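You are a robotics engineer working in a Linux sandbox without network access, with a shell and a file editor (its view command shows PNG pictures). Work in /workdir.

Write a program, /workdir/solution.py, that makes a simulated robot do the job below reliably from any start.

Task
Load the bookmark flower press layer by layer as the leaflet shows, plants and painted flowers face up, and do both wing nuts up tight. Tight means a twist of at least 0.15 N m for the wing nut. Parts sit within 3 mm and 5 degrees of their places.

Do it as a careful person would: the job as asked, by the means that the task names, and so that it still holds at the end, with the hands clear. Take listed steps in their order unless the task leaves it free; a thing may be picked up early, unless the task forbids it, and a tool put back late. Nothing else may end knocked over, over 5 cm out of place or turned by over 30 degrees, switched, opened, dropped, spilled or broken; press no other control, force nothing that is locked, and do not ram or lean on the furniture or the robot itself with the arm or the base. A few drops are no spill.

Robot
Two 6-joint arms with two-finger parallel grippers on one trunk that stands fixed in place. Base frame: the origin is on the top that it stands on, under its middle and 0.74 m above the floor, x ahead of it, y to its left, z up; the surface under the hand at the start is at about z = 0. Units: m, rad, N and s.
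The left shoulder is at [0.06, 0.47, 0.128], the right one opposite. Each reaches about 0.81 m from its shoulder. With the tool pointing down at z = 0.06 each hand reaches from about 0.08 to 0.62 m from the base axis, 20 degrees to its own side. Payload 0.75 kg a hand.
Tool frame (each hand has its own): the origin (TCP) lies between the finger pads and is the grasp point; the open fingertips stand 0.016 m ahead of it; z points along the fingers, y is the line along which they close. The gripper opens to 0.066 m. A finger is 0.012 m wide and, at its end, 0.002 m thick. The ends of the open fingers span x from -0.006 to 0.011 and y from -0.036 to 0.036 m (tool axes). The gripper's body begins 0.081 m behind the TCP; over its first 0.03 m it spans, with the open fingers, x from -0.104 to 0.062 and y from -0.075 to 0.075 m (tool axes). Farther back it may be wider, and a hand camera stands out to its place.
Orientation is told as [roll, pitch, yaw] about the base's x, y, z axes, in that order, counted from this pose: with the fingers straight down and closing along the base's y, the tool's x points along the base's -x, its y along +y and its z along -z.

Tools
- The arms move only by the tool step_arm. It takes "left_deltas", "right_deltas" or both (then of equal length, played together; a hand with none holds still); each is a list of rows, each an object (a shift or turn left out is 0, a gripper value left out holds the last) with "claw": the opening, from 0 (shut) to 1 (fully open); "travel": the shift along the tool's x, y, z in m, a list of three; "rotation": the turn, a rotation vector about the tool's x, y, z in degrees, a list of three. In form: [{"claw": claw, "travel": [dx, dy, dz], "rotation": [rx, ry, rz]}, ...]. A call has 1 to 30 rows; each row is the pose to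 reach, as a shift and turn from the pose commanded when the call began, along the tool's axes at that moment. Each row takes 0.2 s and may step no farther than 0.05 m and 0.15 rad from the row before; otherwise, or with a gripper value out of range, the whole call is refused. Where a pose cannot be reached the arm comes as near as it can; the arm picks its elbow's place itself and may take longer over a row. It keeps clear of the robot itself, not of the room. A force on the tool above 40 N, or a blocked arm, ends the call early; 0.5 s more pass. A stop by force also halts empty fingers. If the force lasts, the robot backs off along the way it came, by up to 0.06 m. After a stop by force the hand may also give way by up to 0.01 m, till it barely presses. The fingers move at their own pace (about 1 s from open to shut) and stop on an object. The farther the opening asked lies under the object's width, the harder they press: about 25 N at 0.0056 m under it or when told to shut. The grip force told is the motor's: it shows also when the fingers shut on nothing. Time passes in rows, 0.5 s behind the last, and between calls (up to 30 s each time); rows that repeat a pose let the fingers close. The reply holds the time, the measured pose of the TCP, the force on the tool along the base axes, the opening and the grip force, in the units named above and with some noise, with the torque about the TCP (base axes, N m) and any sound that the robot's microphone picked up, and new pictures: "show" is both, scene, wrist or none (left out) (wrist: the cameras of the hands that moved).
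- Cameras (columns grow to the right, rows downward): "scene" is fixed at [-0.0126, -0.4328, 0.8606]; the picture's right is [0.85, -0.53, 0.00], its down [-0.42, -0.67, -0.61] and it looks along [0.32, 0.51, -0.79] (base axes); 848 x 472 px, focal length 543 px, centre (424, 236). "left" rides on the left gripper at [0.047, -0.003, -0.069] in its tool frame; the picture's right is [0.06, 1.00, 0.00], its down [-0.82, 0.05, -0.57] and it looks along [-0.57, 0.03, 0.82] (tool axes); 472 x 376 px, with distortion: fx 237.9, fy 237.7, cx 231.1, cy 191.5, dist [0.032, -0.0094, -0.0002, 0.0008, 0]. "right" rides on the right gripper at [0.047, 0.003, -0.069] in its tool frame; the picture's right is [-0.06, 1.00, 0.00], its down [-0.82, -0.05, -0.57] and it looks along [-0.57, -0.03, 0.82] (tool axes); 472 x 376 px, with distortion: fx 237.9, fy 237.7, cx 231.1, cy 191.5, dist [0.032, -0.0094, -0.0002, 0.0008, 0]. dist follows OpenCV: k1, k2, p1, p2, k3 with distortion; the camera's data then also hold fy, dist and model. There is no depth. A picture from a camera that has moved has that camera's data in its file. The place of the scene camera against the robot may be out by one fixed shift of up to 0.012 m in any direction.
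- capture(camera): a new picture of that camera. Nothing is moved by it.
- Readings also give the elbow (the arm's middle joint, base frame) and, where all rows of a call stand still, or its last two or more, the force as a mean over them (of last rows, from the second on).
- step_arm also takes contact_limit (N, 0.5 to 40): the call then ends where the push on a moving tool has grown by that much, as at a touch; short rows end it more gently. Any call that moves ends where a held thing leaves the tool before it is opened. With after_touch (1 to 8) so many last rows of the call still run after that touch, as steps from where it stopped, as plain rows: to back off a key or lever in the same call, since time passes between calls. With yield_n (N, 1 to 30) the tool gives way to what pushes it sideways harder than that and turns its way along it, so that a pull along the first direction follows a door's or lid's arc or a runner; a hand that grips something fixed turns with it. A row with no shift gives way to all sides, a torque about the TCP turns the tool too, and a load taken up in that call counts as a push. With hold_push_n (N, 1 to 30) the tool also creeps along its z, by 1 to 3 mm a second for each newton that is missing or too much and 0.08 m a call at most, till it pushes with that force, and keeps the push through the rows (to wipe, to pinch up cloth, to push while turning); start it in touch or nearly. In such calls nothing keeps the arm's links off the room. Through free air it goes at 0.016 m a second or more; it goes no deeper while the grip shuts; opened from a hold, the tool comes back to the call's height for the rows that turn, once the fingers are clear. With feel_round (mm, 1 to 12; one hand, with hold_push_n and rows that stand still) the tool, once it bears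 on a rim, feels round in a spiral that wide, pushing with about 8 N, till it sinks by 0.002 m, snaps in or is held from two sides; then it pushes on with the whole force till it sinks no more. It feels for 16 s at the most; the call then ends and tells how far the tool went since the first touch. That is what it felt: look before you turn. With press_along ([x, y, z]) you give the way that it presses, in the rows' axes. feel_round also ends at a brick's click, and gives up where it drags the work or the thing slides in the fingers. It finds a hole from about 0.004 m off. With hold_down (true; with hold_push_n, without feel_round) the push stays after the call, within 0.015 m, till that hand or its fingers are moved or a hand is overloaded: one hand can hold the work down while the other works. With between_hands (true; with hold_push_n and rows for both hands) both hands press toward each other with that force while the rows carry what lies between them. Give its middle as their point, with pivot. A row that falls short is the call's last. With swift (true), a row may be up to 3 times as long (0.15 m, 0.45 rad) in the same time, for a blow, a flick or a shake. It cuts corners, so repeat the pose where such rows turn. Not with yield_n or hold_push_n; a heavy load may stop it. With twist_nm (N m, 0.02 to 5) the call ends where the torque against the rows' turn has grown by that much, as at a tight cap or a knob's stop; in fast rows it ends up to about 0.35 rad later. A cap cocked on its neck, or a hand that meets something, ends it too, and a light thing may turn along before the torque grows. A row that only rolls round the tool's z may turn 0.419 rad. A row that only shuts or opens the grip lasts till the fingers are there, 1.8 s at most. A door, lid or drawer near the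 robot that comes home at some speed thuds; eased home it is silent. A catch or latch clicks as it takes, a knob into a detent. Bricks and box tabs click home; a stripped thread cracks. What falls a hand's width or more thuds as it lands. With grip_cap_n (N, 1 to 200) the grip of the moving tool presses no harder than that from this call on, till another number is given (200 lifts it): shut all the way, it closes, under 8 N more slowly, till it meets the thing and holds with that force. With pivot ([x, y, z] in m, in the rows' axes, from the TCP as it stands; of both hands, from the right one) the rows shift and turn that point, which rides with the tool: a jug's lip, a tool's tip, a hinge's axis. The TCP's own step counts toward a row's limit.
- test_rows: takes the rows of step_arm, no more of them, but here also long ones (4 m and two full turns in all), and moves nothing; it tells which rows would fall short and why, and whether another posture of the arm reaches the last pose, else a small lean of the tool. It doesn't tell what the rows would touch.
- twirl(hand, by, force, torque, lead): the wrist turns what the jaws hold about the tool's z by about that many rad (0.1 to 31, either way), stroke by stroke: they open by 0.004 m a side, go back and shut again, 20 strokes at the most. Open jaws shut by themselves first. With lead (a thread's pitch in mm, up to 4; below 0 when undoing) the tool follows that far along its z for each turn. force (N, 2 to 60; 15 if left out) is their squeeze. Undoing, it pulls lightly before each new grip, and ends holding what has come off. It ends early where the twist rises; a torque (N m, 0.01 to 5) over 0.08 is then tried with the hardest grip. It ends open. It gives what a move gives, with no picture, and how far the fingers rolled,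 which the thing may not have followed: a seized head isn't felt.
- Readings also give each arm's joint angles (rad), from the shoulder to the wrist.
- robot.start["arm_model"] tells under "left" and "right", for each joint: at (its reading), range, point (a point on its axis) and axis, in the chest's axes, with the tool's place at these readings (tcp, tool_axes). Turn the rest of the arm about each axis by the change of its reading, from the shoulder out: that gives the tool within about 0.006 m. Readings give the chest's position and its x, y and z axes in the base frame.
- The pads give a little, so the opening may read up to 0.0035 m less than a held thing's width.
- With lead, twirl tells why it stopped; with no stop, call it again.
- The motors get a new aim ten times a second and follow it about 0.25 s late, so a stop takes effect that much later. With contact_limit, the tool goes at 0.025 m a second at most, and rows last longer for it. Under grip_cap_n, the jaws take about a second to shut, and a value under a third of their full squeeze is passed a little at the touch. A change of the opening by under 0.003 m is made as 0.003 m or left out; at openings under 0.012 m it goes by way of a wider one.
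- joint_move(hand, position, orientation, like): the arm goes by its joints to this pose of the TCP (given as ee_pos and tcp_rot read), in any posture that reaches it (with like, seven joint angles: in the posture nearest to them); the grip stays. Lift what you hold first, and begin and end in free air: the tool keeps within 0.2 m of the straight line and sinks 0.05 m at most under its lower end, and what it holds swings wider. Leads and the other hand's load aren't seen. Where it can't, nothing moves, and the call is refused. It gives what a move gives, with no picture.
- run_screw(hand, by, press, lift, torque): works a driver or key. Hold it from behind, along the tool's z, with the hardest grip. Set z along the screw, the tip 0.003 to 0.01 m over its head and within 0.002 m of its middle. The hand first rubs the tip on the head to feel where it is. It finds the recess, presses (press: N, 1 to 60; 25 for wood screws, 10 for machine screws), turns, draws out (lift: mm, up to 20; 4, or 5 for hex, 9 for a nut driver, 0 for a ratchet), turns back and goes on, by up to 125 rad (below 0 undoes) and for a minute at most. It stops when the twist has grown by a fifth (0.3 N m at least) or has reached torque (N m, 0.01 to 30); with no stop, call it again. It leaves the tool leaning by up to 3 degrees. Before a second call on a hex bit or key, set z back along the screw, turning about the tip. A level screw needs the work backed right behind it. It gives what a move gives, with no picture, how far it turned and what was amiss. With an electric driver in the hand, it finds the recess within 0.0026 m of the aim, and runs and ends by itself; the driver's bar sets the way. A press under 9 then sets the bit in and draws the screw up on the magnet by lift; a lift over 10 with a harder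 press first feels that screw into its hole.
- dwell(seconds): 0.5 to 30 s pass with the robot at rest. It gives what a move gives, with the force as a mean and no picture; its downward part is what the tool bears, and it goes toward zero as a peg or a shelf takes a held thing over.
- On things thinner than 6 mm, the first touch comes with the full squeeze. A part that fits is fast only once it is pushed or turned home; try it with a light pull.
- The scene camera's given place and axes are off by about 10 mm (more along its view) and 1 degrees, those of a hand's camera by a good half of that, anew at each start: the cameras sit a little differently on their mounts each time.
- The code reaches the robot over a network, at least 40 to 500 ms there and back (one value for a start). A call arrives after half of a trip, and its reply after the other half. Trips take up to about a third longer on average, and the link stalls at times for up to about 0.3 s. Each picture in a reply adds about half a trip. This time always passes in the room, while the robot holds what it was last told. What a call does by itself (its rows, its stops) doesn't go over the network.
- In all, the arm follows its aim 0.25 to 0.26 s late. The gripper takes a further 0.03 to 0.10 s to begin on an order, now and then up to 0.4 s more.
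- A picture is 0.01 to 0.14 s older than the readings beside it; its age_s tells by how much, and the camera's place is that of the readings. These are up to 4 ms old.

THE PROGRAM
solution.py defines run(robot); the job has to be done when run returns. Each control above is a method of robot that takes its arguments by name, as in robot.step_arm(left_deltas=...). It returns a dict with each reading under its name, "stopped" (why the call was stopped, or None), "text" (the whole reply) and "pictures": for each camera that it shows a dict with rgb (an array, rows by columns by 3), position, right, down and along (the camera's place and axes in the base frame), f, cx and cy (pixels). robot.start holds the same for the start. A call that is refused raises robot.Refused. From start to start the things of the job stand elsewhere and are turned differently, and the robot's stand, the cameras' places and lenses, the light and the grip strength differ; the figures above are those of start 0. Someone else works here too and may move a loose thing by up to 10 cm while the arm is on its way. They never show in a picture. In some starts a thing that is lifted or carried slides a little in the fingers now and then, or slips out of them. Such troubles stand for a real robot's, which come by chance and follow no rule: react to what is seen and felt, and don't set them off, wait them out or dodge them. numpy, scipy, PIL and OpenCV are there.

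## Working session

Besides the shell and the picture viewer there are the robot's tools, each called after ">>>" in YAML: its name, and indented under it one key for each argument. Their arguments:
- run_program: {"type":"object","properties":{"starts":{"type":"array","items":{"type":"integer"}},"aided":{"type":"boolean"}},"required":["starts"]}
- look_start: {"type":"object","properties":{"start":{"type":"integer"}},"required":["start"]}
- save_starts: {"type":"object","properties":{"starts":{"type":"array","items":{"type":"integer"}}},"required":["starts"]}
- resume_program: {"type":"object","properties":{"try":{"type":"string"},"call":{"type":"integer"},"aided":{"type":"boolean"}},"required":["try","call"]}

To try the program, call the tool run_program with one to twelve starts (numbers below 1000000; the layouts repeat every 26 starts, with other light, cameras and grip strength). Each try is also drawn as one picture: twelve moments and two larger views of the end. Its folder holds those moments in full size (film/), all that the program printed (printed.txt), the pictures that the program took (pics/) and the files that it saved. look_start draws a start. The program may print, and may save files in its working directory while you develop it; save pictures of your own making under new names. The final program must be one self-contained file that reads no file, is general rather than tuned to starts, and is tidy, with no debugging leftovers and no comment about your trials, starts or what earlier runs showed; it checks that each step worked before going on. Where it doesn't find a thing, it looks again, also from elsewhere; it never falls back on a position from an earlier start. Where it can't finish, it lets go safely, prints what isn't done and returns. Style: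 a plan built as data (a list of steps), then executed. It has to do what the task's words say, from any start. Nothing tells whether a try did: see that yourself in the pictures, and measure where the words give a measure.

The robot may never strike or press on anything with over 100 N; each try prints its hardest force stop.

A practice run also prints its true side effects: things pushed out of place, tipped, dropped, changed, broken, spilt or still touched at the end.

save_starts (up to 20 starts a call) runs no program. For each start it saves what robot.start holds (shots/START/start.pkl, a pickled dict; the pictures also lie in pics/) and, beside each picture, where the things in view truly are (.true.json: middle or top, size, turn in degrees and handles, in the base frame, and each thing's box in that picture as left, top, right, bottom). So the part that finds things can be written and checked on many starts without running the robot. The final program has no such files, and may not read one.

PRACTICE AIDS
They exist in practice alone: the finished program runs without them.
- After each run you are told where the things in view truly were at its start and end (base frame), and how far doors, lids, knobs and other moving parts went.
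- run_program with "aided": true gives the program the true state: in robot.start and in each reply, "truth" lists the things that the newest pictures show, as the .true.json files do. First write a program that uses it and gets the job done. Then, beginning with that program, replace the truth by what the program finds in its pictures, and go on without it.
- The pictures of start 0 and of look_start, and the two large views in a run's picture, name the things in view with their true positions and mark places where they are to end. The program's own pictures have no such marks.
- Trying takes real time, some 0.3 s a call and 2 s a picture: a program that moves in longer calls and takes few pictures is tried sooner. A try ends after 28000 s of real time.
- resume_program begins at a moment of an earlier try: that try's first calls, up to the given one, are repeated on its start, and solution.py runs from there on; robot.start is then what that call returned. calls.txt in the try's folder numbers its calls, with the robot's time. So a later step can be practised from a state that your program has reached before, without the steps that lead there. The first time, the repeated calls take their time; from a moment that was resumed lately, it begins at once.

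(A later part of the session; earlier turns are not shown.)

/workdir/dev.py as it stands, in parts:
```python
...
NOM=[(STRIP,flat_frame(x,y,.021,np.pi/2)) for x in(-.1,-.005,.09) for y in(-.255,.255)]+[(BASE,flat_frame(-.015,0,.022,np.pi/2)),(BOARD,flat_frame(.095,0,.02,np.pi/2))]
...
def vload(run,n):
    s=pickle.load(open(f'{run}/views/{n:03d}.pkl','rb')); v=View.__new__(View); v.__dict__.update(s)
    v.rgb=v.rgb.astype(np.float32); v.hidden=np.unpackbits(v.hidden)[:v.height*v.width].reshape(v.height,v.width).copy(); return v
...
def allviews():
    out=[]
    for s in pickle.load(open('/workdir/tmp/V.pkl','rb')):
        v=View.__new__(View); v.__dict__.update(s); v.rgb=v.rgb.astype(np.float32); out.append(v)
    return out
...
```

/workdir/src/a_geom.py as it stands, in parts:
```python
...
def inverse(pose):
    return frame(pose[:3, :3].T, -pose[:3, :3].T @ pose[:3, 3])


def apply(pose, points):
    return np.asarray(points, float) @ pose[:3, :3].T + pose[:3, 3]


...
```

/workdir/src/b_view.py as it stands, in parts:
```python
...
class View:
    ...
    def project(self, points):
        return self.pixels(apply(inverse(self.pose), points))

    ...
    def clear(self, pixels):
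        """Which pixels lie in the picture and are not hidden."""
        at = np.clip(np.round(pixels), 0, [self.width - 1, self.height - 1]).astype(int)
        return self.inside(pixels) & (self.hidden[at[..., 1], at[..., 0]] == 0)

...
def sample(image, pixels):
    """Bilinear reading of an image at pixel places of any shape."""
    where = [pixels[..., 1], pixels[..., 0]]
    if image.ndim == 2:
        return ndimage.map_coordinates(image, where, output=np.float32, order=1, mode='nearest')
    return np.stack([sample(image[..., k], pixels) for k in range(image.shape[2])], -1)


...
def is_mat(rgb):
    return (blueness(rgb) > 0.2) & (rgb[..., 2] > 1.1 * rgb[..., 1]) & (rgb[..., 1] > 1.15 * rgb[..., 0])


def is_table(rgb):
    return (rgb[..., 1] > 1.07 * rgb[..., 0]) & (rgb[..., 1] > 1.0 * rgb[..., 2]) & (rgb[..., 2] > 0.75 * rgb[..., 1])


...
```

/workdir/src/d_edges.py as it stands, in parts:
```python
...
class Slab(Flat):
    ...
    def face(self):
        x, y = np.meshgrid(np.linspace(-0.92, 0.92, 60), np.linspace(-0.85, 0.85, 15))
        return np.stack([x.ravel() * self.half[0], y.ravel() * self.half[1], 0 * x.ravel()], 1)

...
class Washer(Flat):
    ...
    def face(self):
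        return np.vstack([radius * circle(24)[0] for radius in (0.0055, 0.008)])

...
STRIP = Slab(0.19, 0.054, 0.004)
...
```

View /workdir/tmp/a.png

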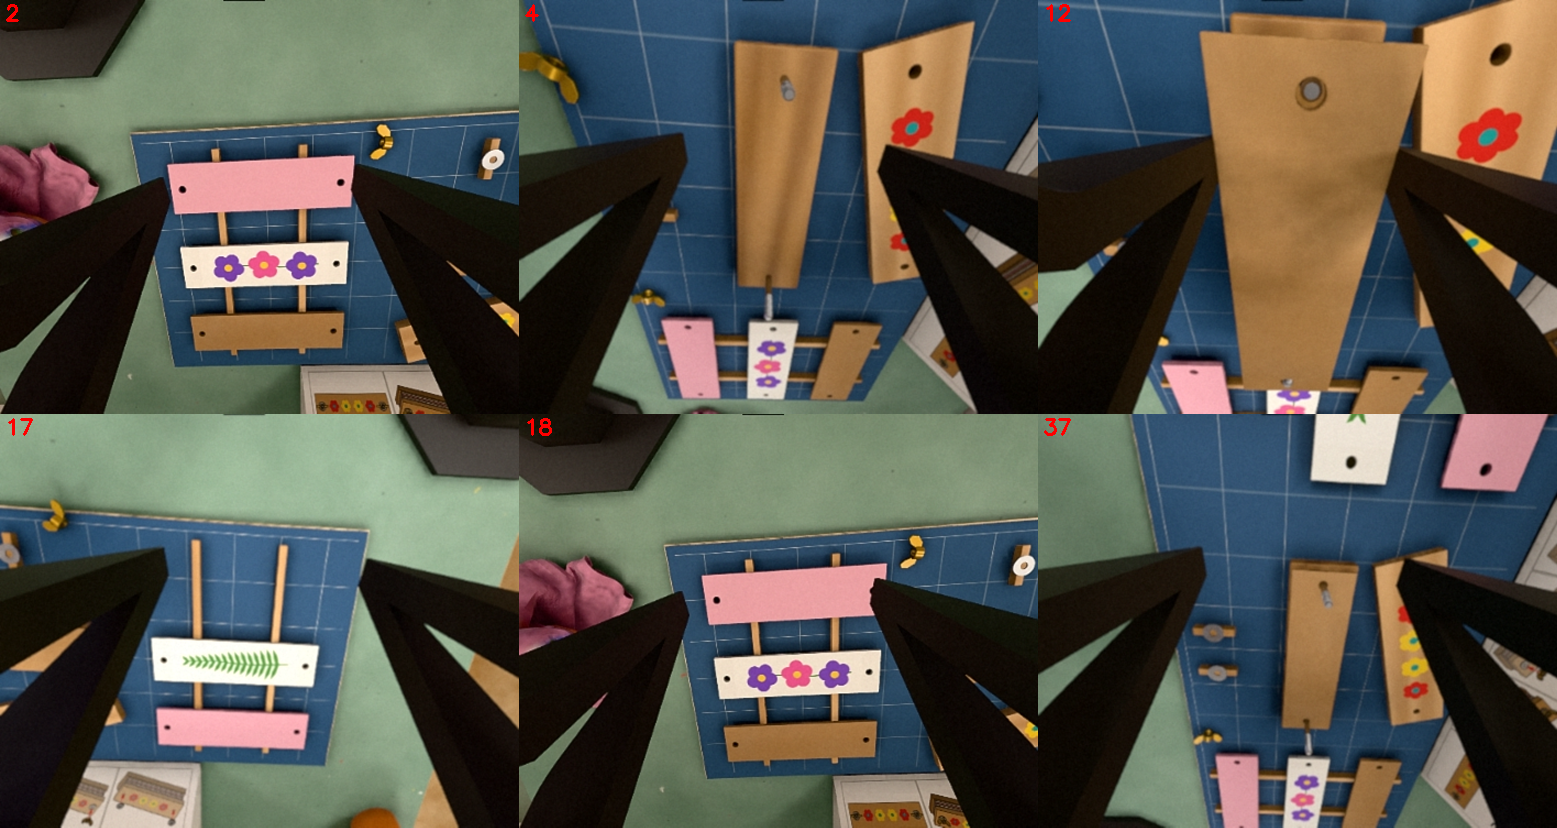

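```bash
cd /workdir; cat > t15.py <<'E'
from dev import *
V=allviews()
for r in ('019_start0','019_start5','019_start9','019_start19','005_start1','005_start3','005_start4'):
    for i in (1,2):
        try: V.append(vload('/workdir/runs/'+r,i))
        except Exception as e: pass
print(len(V))
out=[]
for k,v in enumerate(V):
    px=np.stack(np.meshgrid(np.arange(4,v.width,4),np.arange(4,v.height,4)),-1).reshape(-1,2)
    px=px[v.clear(px)]; c=sample(v.rgb,px.astype(float))
    t=np.median(c[is_table(c)],0); m=np.median(c[is_mat(c)],0)
    w=[];pk=[];cd=[]
    for sh,p in NOM[:6]:
        q=v.project(apply(p,STRIP.face())); ok=v.clear(q)&(apply(inverse(v.pose),apply(p,STRIP.face()))[:,2]>.02)
        if ok.mean()>.7:
            cc=sample(v.rgb,q[ok]); col=np.median(cc[cc.sum(1)>np.median(cc.sum(1))*.95],0)
            s=(col.max()-col.min())/col.max()
            (w if s<.2 and col[1]>col[2] else pk if col[2]>col[1]*.93 else cd).append(col)
    f=lambda c:'%4.0f %.2f %.2f'%(c[1],c[0]/c[1],c[2]/c[1])
    g=lambda L:f(np.mean(L,0)) if L else ' '*14
    print(k,'table',f(t),'| mat',f(m),'| white',g(w),'| pink',g(pk),'| card',g(cd))
E
python t15.py
```

```text
109
0 table  173 0.80 0.86 | mat   95 0.59 1.38 | white                | pink                | card               
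1 table  161 0.80 0.86 | mat   88 0.58 1.39 | white                | pink                | card  150 1.28 0.68
2 table  175 0.80 0.85 | mat   98 0.59 1.39 | white  255 1.00 0.98 | pink  166 1.37 1.08 | card               
3 table  128 0.43 0.96 | mat   87 0.59 1.38 | white                | pink                | card               
4 table  177 0.80 0.86 | mat   91 0.57 1.38 | white  245 1.00 0.94 | pink  151 1.38 1.07 | card  164 1.27 0.68
5 table  180 0.81 0.87 | mat   89 0.58 1.39 | white                | pink                | card               
6 table  109 0.78 0.83 | mat   62 0.48 1.44 | white                | pink                | card               
7 table  182 0.81 0.85 | mat   88 0.57 1.40 | white  254 1.00 0.96 | pink  165 1.37 1.07 | card  174 1.27 0.68
8 table  170 0.80 0.86 | mat   96 0.58 1.39 | white                | pink                | card               
9 table  152 0.77 0.90 | mat   82 0.54 1.46 | white                | pink                | card               
10 table  150 0.77 0.90 | mat   76 0.53 1.49 | white                | pink  170 1.31 1.12 | card               
11 table  132 0.77 0.88 | mat   83 0.54 1.48 | white                | pink                | card  136 1.26 0.68
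12 table  231 0.87 0.87 | mat   78 0.53 1.46 | white  236 0.97 1.00 | pink                | card               
13 table  129 0.78 0.89 | mat   75 0.53 1.48 | white                | pink  204 1.12 1.06 | card  123 1.27 0.68
14 table  162 0.77 0.90 | mat   75 0.53 1.47 | white                | pink                | card  148 1.25 0.70
15 table  124 0.77 0.88 | mat   61 0.48 1.52 | white                | pink  148 1.34 1.13 | card               
16 table  132 0.80 0.90 | mat   70 0.50 1.49 | white                | pink  200 1.12 1.06 | card  120 1.27 0.68
17 table  149 0.77 0.89 | mat   82 0.55 1.46 | white                | pink                | card               
18 table  161 0.80 0.90 | mat   81 0.58 1.44 | white                | pink                | card               
19 table  167 0.80 0.90 | mat   87 0.59 1.45 | white                | pink                | card  163 1.26 0.73
20 table  157 0.79 0.89 | mat   89 0.57 1.44 | white  242 0.99 0.99 | pink  176 1.33 1.12 | card               
21 table  124 0.79 0.87 | mat   82 0.55 1.45 | white                | pink                | card               
22 table  180 0.79 0.89 | mat   91 0.58 1.43 | white  238 0.99 0.99 | pink  176 1.33 1.11 | card  168 1.26 0.73
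23 table  162 0.80 0.90 | mat   77 0.58 1.44 | white                | pink                | card               
24 table  121 0.77 0.88 | mat   69 0.48 1.49 | white                | pink                | card               
25 table  177 0.81 0.90 | mat   79 0.54 1.46 | white  224 0.99 0.99 | pink  165 1.33 1.11 | card  161 1.25 0.73
26 table  164 0.79 0.90 | mat   88 0.57 1.45 | white                | pink                | card               
27 table  176 0.80 0.88 | mat   96 0.58 1.36 | white                | pink                | card               
28 table  177 0.79 0.86 | mat   99 0.59 1.36 | white                | pink  204 1.25 1.06 | card               
29 table  110 0.77 0.84 | mat   74 0.50 1.41 | white                | pink                | card  124 1.28 0.65
30 table  199 0.81 0.77 | mat   78 0.53 1.41 | white  248 0.98 0.94 | pink                | card               
31 table  128 0.77 0.84 | mat   84 0.55 1.39 | white  242 1.00 0.96 | pink  179 1.30 1.06 | card  140 1.27 0.66
32 table  167 0.78 0.86 | mat   88 0.56 1.39 | white                | pink                | card  166 1.25 0.68
33 table  145 0.78 0.84 | mat   67 0.48 1.42 | white                | pink  159 1.35 1.08 | card               
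34 table  139 0.78 0.86 | mat   72 0.53 1.40 | white  224 0.99 0.96 | pink  166 1.30 1.06 | card  133 1.26 0.67
35 table  136 0.76 0.85 | mat   75 0.51 1.40 | white                | pink                | card               
36 table  179 0.83 0.88 | mat  100 0.65 1.39 | white                | pink                | card               
37 table  188 0.83 0.89 | mat  108 0.66 1.40 | white                | pink                | card  189 1.27 0.73
38 table  186 0.83 0.89 | mat  105 0.65 1.38 | white  245 1.00 0.99 | pink  183 1.33 1.09 | card               
39 table  171 0.69 0.87 | mat  112 0.65 1.38 | white                | pink                | card               
40 table  209 0.83 0.89 | mat  117 0.66 1.38 | white  255 1.00 1.00 | pink  201 1.27 1.10 | card  213 1.19 0.73
41 table  209 0.83 0.89 | mat  112 0.67 1.39 | white                | pink  204 1.25 1.09 | card               
42 table  145 0.80 0.87 | mat   86 0.58 1.43 | white                | pink                | card  156 1.30 0.68
43 table  201 0.84 0.88 | mat   96 0.64 1.40 | white  250 1.00 0.99 | pink  184 1.32 1.09 | card  188 1.27 0.74
44 table  208 0.82 0.88 | mat  114 0.66 1.39 | white                | pink                | card               
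45 table  181 0.83 0.85 | mat  114 0.67 1.34 | white                | pink                | card               
46 table  174 0.84 0.86 | mat  103 0.66 1.35 | white                | pink  189 1.34 1.06 | card               
47 table  162 0.84 0.86 | mat  100 0.66 1.34 | white  240 1.03 0.97 | pink                | card  155 1.32 0.67
48 table  242 0.88 0.81 | mat  109 0.67 1.33 | white                | pink                | card               
49 table  176 0.85 0.86 | mat  107 0.66 1.34 | white  254 1.00 1.00 | pink  197 1.30 1.06 | card  166 1.32 0.67
50 table  200 0.84 0.86 | mat  100 0.67 1.34 | white                | pink                | card  192 1.31 0.69
51 table  183 0.84 0.85 | mat   93 0.67 1.37 | white                | pink  197 1.29 1.06 | card               
52 table  186 0.85 0.87 | mat  102 0.65 1.35 | white                | pink  229 1.11 1.03 | card  172 1.31 0.68
53 table  196 0.84 0.85 | mat  115 0.67 1.34 | white                | pink                | card               
54 table  169 0.82 0.89 | mat   89 0.60 1.40 | white  245 1.00 0.98 | pink  173 1.35 1.10 | card  164 1.27 0.70
55 table  125 0.80 0.90 | mat   83 0.54 1.42 | white  250 1.02 0.97 | pink                | card               
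56 table  102 0.76 0.84 | mat   75 0.49 1.44 | white  245 1.01 0.96 | pink                | card               
57 table  146 0.79 0.90 | mat   72 0.49 1.47 | white  234 0.96 0.99 | pink  157 1.32 1.12 | card  141 1.23 0.69
58 table  103 0.82 0.86 | mat   60 0.47 1.43 | white  218 1.04 0.94 | pink                | card               
59 table  176 0.80 0.86 | mat   80 0.54 1.40 | white  243 0.98 0.95 | pink  170 1.34 1.08 | card  153 1.26 0.68
60 table  121 0.89 0.81 | mat   69 0.49 1.51 | white  216 1.00 1.00 | pink                | card               
61 table  105 0.80 0.85 | mat   83 0.55 1.46 | white  243 1.03 0.99 | pink                | card               
62 table  127 0.85 0.81 | mat   69 0.57 1.38 | white  230 1.04 0.93 | pink  150 1.45 1.05 | card               
63 table  100 0.87 0.80 | mat   58 0.53 1.38 | white  214 1.08 0.90 | pink  142 1.50 1.02 | card               
64 table  170 0.78 0.93 | mat   87 0.54 1.49 | white                | pink  205 1.10 1.08 | card  162 1.22 0.74
65 table  103 0.79 0.87 | mat   80 0.52 1.49 | white  241 1.03 1.00 | pink                | card               
66 table  140 0.82 0.88 | mat   68 0.51 1.49 | white  228 1.02 0.97 | pink  145 1.40 1.11 | card  132 1.31 0.67
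67 table  104 0.75 0.88 | mat   58 0.41 1.50 | white                | pink                | card               
68 table  124 0.81 0.85 | mat   55 0.49 1.45 | white  194 1.00 0.95 | pink  122 1.40 1.08 | card  106 1.31 0.63
69 table   88 0.89 0.78 | mat   49 0.45 1.39 | white  183 1.11 0.89 | pink                | card               
70 table  182 0.76 0.93 | mat   87 0.49 1.53 | white                | pink  212 1.11 1.07 | card  156 1.22 0.74
71 table   86 0.75 0.91 | mat   61 0.41 1.61 | white                | pink  215 0.98 1.04 | card               
72 table  151 0.79 0.87 | mat   72 0.47 1.47 | white                | pink   87 0.74 1.21 | card               
73 table  108 0.87 0.84 | mat   56 0.41 1.55 | white                | pink                | card               
74 table  159 0.87 0.83 | mat   76 0.57 1.36 | white  254 1.00 0.92 | pink  169 1.46 1.04 | card               
75 table  112 0.82 0.79 | mat   66 0.52 1.38 | white  229 1.06 0.92 | pink                | card               
76 table  137 0.77 0.90 | mat   62 0.44 1.53 | white                | pink  182 1.11 1.06 | card               
77 table  104 0.75 0.88 | mat   65 0.42 1.48 | white  226 1.01 0.97 | pink                | card               
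78 table  150 0.76 0.94 | mat   74 0.50 1.53 | white                | pink  186 1.07 1.09 | card               
79 table  129 0.82 0.91 | mat   74 0.50 1.50 | white                | pink  229 1.01 1.00 | card               
80 table  185 0.86 0.86 | mat   81 0.59 1.41 | white  254 1.00 0.97 | pink                | card               
81 table  149 0.83 0.83 | mat   73 0.56 1.36 | white  227 1.02 0.93 | pink  153 1.40 1.05 | card  139 1.31 0.63
82 table  132 0.82 0.85 | mat   74 0.54 1.39 | white                | pink  157 1.40 1.06 | card               
83 table  141 0.84 0.91 | mat   85 0.49 1.49 | white  255 1.00 1.00 | pink  167 1.35 1.14 | card  158 1.25 0.71
84 table   90 0.81 0.82 | mat   60 0.47 1.47 | white  216 1.07 0.95 | pink                | card               
85 table  168 0.79 0.91 | mat   82 0.51 1.49 | white                | pink  209 1.12 1.06 | card  150 1.24 0.71
86 table  101 0.78 0.88 | mat   65 0.46 1.54 | white                | pink  220 1.00 1.01 | card               
87 table  151 0.80 0.92 | mat   87 0.53 1.46 | white                | pink  101 0.73 1.28 | card               
88 table  179 0.88 0.85 | mat   79 0.48 1.49 | white                | pink  241 0.99 1.01 | card               
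89 table  134 0.85 0.89 | mat   73 0.52 1.45 | white  237 1.00 0.98 | pink  159 1.38 1.10 | card               
90 table  152 0.82 0.88 | mat   72 0.50 1.47 | white  246 1.00 0.98 | pink  161 1.38 1.11 | card               
91 table   88 0.75 0.89 | mat   65 0.46 1.52 | white                | pink                | card               
92 table  159 0.79 0.91 | mat   78 0.50 1.50 | white                | pink  208 1.13 1.06 | card  146 1.26 0.71
93 table  125 0.84 0.84 | mat   68 0.49 1.44 | white  231 1.05 0.96 | pink  154 1.44 1.07 | card               
94 table  164 0.80 0.86 | mat   84 0.52 1.43 | white  255 1.00 0.99 | pink  169 1.36 1.09 | card  164 1.27 0.67
95 table  144 0.81 0.89 | mat   73 0.49 1.47 | white  232 0.99 0.98 | pink  153 1.36 1.11 | card  137 1.27 0.69
96 table   99 0.74 0.90 | mat   70 0.41 1.56 | white                | pink  234 0.96 1.03 | card               
97 table  135 0.77 0.88 | mat   67 0.45 1.46 | white  233 0.97 0.98 | pink  146 1.34 1.12 | card               
98 table  108 0.77 0.89 | mat   66 0.41 1.48 | white  219 0.99 0.99 | pink                | card               
99 table  189 0.80 0.89 | mat   91 0.56 1.45 | white  255 1.00 1.00 | pink  184 1.35 1.12 | card  170 1.26 0.70
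100 table  114 0.78 0.87 | mat   73 0.48 1.45 | white  241 1.00 0.97 | pink                | card               
101 table  168 0.80 0.88 | mat   84 0.60 1.42 | white  234 1.00 0.98 | pink  165 1.35 1.10 | card  158 1.27 0.70
102 table  180 0.82 0.87 | mat   89 0.62 1.38 | white  253 1.01 0.97 | pink  188 1.34 1.08 | card  140 1.30 0.66
103 table  153 0.85 0.82 | mat   73 0.58 1.38 | white  240 1.04 0.93 | pink  158 1.44 1.05 | card  142 1.35 0.62
104 table  148 0.86 0.80 | mat   67 0.58 1.34 | white  231 1.08 0.90 | pink  164 1.48 1.02 | card  112 1.43 0.55
105 table  162 0.76 0.93 | mat   78 0.45 1.54 | white                | pink  204 1.10 1.08 | card  148 1.22 0.73
106 table  141 0.77 0.94 | mat   67 0.46 1.58 | white                | pink  193 1.13 1.10 | card  111 1.28 0.70
107 table  152 0.81 0.87 | mat   79 0.54 1.43 | white                | pink                | card  120 1.32 0.64
108 table  135 0.80 0.88 | mat   67 0.52 1.48 | white  217 1.00 0.98 | pink  142 1.38 1.11 | card  130 1.28 0.68
```

```bash
cd /workdir; grep -E "^c(6[0-9]|7[0-9]) " runs/019_start9/trace.txt | cut -c1-210; sed -n '60,66p' runs/019_start9/calls.txt; grep -E "^c(25[0-9]|26[0-5]) " runs/019_start19/trace.txt | cut -c1-210; sed -n '251,257p' runs/019_start19/calls.txt; grep -h " held \[" runs/019_*/trace.txt | awk '{gsub(/[\[\]]/,""); if ($4*$4+$5*$5+$6*$6>6) print}'
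```

```text
c62 t113 settle 2 worst 0.99
c63 t115 gripped 0.0533 off [-1.  -1.7 -0.9 -6.9 10.5  0.3]
c64 t118 NOTE step_arm stopped in row 6 (right hand): the held thing left the tool; the commanded pose is now the measured one ['stopped in row 6 (right hand): the held thing left the tool; the commanded pose i
c64 t118 TROUBLE the right arm stopped: stopped in row 6 (right hand): the held thing left the tool; the commanded pose is now the measured one
c64 t118    TRUTH corrugated card [0.36, -0.015, 0.025] -90.0 0 
c64 t118    TRUTH pansy sheet [0.361, -0.014, 0.029] -90.0 0 
c64 t118    TRUTH pink blotter [0.465, 0.24, 0.019] -90.0 0 
c64 t118    TRUTH corrugated card [0.465, -0.27, 0.019] -90.0 0 
c64 t118    TRUTH fern sheet [0.37, 0.24, 0.019] -90.0 0 
c64 t118    TRUTH pink blotter [0.274, -0.272, 0.019] -90.0 0 
c64 t118    TRUTH painted top board [0.47, -0.015, 0.014] -90.0 0 
c64 t118    TRUTH washer [0.26, 0.01, 0.018] -90.0 0 
c64 t118    TRUTH wing nut [0.203, 0.048, 0.009] 80.0 0 
c64 t118    TRUTH wing nut [0.141, -0.143, 0.007] 48.0 90 
c64 t118    TRUTH pink t-shirt [0.311, -0.557, 0.032] None None {'corners': [[0.217, -0.615, 0.008], [0.382, -0.641, 0.012], [0.409, -0.516, 0.003], [0.27, -0.447, 0.012]], 'top_z': 0.112, 'own_corners': [[0.21
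c64 t118    TRUTH press base [0.36, -0.015, 0.038] -90.0 0 
c64 t118    TRUTH blue project board [0.375, -0.015, 0.009] -90.0 0 
c64 t118    TRUTH coloured pencil [0.631, 0.461, 0.09] -160.0 13 
c64 t118    TRUTH coloured pencil [0.663, 0.447, 0.084] -70.0 13 
c64 t118    TRUTH coloured pencil [0.647, 0.491, 0.073] 110.0 13 
c70 t128 v24 look right n 1936 surprise [-0.17   0.068  0.011 -0.172 -0.267 -0.329] odd 0 tool [-14.4 -42.6 140.1]
c70 t128 press [-14.3   1. ] 0.88 [-15.3   0.3] 89.99 0.75 [0.1 0.1 1.4]
c71 t129 v25 look right n 2066 surprise [ 0.217 -0.001 -0.127  0.056  0.481  0.423] odd 0 tool [ -38.2 -129.3  169.5]
c71 t129 noted [('top board', [95.0, 0.0, 20.0]), ('washer', [-115.0, 25.0, 19.0]), ('washer', [-115.0, -25.0, 19.0])]
c73 t138 v26 look left n 2264 surprise [ 0.3 -0.1  0.2 -0.4 -1.3 -0.2] odd 2 tool [-40.6 132.2 166. ]
c73 t138 noted [('pansy sheet', [-15.0, 3.0, 33.0]), ('washer', [-115.0, 25.0, 19.0]), ('washer', [-115.0, -25.0, 19.0])]
c74 t143 v27 look left n 1170 surprise [ 0.2 -0.9  0.2  0.4 -0.7 -4.4] odd 7 tool [-129.6  271.   223.3]
c74 t143 noted [('blotter', [91.0, 255.0, 21.0]), ('fern sheet', [-5.0, 255.0, 21.0]), ('washer', [-115.0, 25.0, 19.0])]
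c75 t149 v28 look left n 1061 surprise [-0.2  1.3 -0.6  1.1  3.5  3.4] odd 5 tool [ 90.  316.2 102.1]
c75 t149 noted [('top board', [95.0, 1.0, 20.0]), ('blotter', [90.0, 255.0, 21.0])]
c76 t152 v29 look left n 830 surprise [ 0.1 -0.1  0.  -0.1  1.6  0.2] odd 1 tool [ 92.1 312.   52.2]
c76 t152 grasp blotter left [ 90.  255.1  21. ] -89.98378931011958 held [-59.   0.   7.] cost 0.00
c79 t155 settle 3 worst 0.93
60 111.2 s step_arm
61 112.2 s step_arm
62 113.2 s step_arm
63 115.3 s step_arm
64 117.7 s step_arm
65 118.6 s step_arm
66 119.8 s step_arm
c251 t454 settle 4 worst 0.99
c252 t457 gripped 0.0317 off [-0.9  1.2  0.1  4.7  5.2  4.7]
c253 t458 v87 look left n 1346 surprise [ 0.079  0.096 -0.039 -0.043  0.368  0.481] odd 0 tool [-151.1  124.7   48.7]
c253 t458 held [ -0.7  -1.    2.1 -43.3 -13.3  28.2] 0.74
c253 t458 set down (-0.135, -0.1) [330.   46.   53.1   0. ] 0.6908511264608264
c254 t467 v88 look left n 1000 surprise [-0.3  0.  -0.2  0.9 -0.3  0.9] odd 1 tool [-143.8  -94.    58.4]
c254 t467 held [  0.2   0.4  -1.1 -31.7 -23.8  11.3] 0.93
c255 t470 NOTE step_arm stopped in row 7 (left hand): the held thing left the tool; the commanded pose is now the measured one ['stopped in row 7 (left hand): the held thing left the tool; the commanded pose is
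c255 t470 TROUBLE the left arm stopped: stopped in row 7 (left hand): the held thing left the tool; the commanded pose is now the measured one
c255 t470    TRUTH corrugated card [0.361, 0.086, 0.025] -90.0 0 
c255 t470    TRUTH pansy sheet [0.362, 0.086, 0.029] -91.0 0 
c255 t470    TRUTH pink blotter [0.362, 0.085, 0.033] -90.0 0 
c255 t470    TRUTH corrugated card [0.362, 0.084, 0.037] -90.0 0 
c255 t470    TRUTH fern sheet [0.361, 0.085, 0.041] -90.0 0 
c255 t470    TRUTH pink blotter [0.361, 0.084, 0.044] -90.0 0 
c255 t470    TRUTH painted top board [0.361, 0.084, 0.052] -90.0 0 
c255 t470    TRUTH washer [0.361, 0.168, 0.059] -135.0 0 
c255 t470    TRUTH washer [0.361, 0.002, 0.059] -135.0 0 
c255 t470    TRUTH wing nut [0.239, -0.012, 0.017] 174.0 0 
c255 t470    TRUTH wing nut [0.077, 0.07, 0.007] 103.0 90 
c255 t470    TRUTH press base [0.361, 0.085, 0.038] -90.0 0 
c255 t470    TRUTH blue project board [0.375, 0.085, 0.009] -90.0 0 
c255 t470    TRUTH pink t-shirt [0.311, -0.457, 0.032] None None {'corners': [[0.217, -0.515, 0.008], [0.381, -0.541, 0.012], [0.408, -0.416, 0.003], [0.27, -0.347, 0.012]], 'top_z': 0.112, 'own_corners': [[0.2
c255 t470    TRUTH leaflet [0.635, 0.085, 0.133] -90.0 0 
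c261 t484 v89 look left n 2309 surprise [ 0.3  0.   0.6 -3.2 -2.7 -0. ] odd 3 tool [-13.2 -45.6 142.9]
c261 t484 press [-14.4  -1. ] 1.00 [-13.9  -0.3] 89.99 1.00 [0.3 0.3 3.7]
c262 t491 v90 look left n 2848 surprise [-0.086  0.264  0.155  0.515  0.661 -0.631] odd 1 tool [-39.4 130.3 172.8]
c262 t491 noted [('wing nut', [-137.0, -105.0, 4.0])]
c263 t496 v91 look left n 1195 surprise [-0.   0.1 -0.1  0.3  0.3  1. ] odd 0 tool [-124.4 -104.    62.2]
c263 t496 noted [('wing nut', [-136.0, -96.0, 8.0])]
c264 t500 v92 look left n 1601 surprise [-0.362 -0.108 -0.235 -0.554 -0.032  0.605] odd 2 tool [-121.9 -103.2   62.5]
c264 t500 noted [('wing nut', [-133.0, -96.0, 4.0])]
c264 t500 nut [-136.   -96.2    7.8] axis [-0. -0.  1.] wings [ 1.  -0.1  0. ] 0.74
251 454.2 s step_arm
252 456.6 s step_arm
253 458.5 s step_arm
254 467.1 s step_arm
255 470.1 s step_arm
256 471.1 s step_arm
257 473.6 s step_arm
c10 t30 grasp card left -100.1  255.    21.  -89.99736510044288 held -59.   0.   7. cost 0.00
c37 t0 held   0.1   0.1  -2.5  -7.2 -40.6  -1.3 0.91
c82 t138 grasp blotter right -100.  -254.9   21.  89.99694309233232 held -59.  -0.   7. cost 0.00
c101 t170 grasp card right   89.9 -254.9   21.  89.99225641522924 held -59.   0.   7. cost 0.00
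c154 t253 grasp blotter left  90. 255.  21. -89.97983709220252 held -59.   0.   7. cost 0.00
c204 t331 grasp washer right -115.3   24.9   19.  0.00413187415976326 held  2.   0.  11.1 cost 0.20
c222 t0 held  -2.7   0.3   4.3  17.7 390.   -2.8 0.88
c227 t368 grasp washer left -115.2  -25.1   19.  0.0013176107950051462 held  3.  0. 11. cost 0.00
c251 t0 held   1.6  -0.1  -3.5   0.4 -57.    0.  0.80
c253 t402 held   -1.4    0.     2.8   -1.  -195.7    0.  0.78
c266 t0 held  -7.9   0.4  12.4  18.6 587.2   0.8 0.78
c9 t30 grasp card left -100.1  255.    21.  -90.00058405273363 held -59.  -0.   7. cost 0.00
c74 t142 grasp blotter left  90.  255.1  21.  -89.96621438266662 held -59.   0.   7. cost 0.00
c97 t186 grasp card right   89.9 -254.7   21.  90.01237990227412 held -59.6  -0.   19.5 cost 0.20
c159 t290 grasp blotter right -100.  -254.8   21.  89.99605619876965 held -59.6  -0.   19.5 cost 0.20
c205 t369 grasp washer left -115.2  -25.    19.  -0.00031173961214161654 held  2.   0.  11.1 cost 0.20
c221 t0 held -2.1  0.2  3.5  1.8 85.3 -0.1 0.87
c225 t402 grasp washer left -115.2   24.9   19.  0.0037102823594230994 held  3.  0. 11. cost 0.00
c238 t0 held  -2.8   0.3   4.2   2.7 368.3  -0.3 1.00
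c10 t32 grasp card left -100.1  255.    21.  -89.9892488423012 held -59.   0.   7. cost 0.00
c10 t29 grasp card left -100.1  255.    21.  -90.00158475428576 held -59.   0.   7. cost 0.00
c58 t108 grasp blotter right -100.1 -254.9   21.  90.01321610768358 held -59.   0.   7. cost 0.00
c76 t152 grasp blotter left  90.  255.1  21.  -89.98378931011958 held -59.   0.   7. cost 0.00
c105 t209 grasp card right   89.9 -255.    21.  89.99209855769374 held -59.   0.   7. cost 0.00
c160 t297 grasp blotter right -101. -257.   21. 90.1208431833242 held -59.  -0.   7. cost 0.00
c210 t369 grasp washer right -115.3  -25.    19.  0.0012341963233673994 held  3.  0. 11. cost 0.00
c227 t0 held   1.4   0.2  -2.3   8.  -52.4   0.1 0.78
c229 t394 held   -2.2   -0.3    3.4  -11.6 -122.5   -0.2 0.75
c252 t425 grasp washer left -115.2   25.    19.  0.0008961700223015944 held  3.  0. 11. cost 0.00
```

```bash
cd /workdir; ls; wc -l src/*; cat build.sh; nproc
```

```text
build.sh
dev.py
exp
pics
runs
shots
solution.py
src
start0
t.py
t1.py
t10.py
t11.py
t12.py
t13.py
t14.py
t15.py
t2.py
t3.py
t4.py
t5.py
t6.py
t7.py
t8.py
t9.py
tab.py
timing.py
tmp
v.py
   142 src/a_geom.py
   104 src/b_view.py
   118 src/c_grid.py
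   285 src/d_edges.py
   114 src/e_nut.py
   214 src/f_find.py
    53 src/g_room.py
   356 src/h_arm.py
   368 src/m_job.py
   191 src/n_nuts.py
   180 src/o_screw.py
    77 src/w_debug.py
    68 src/z_main.py
  2270 total
#!/bin/bash
cat /workdir/src/[a-w]_*.py ${1:-/workdir/src/z_main.py} > /workdir/solution.py
2
```

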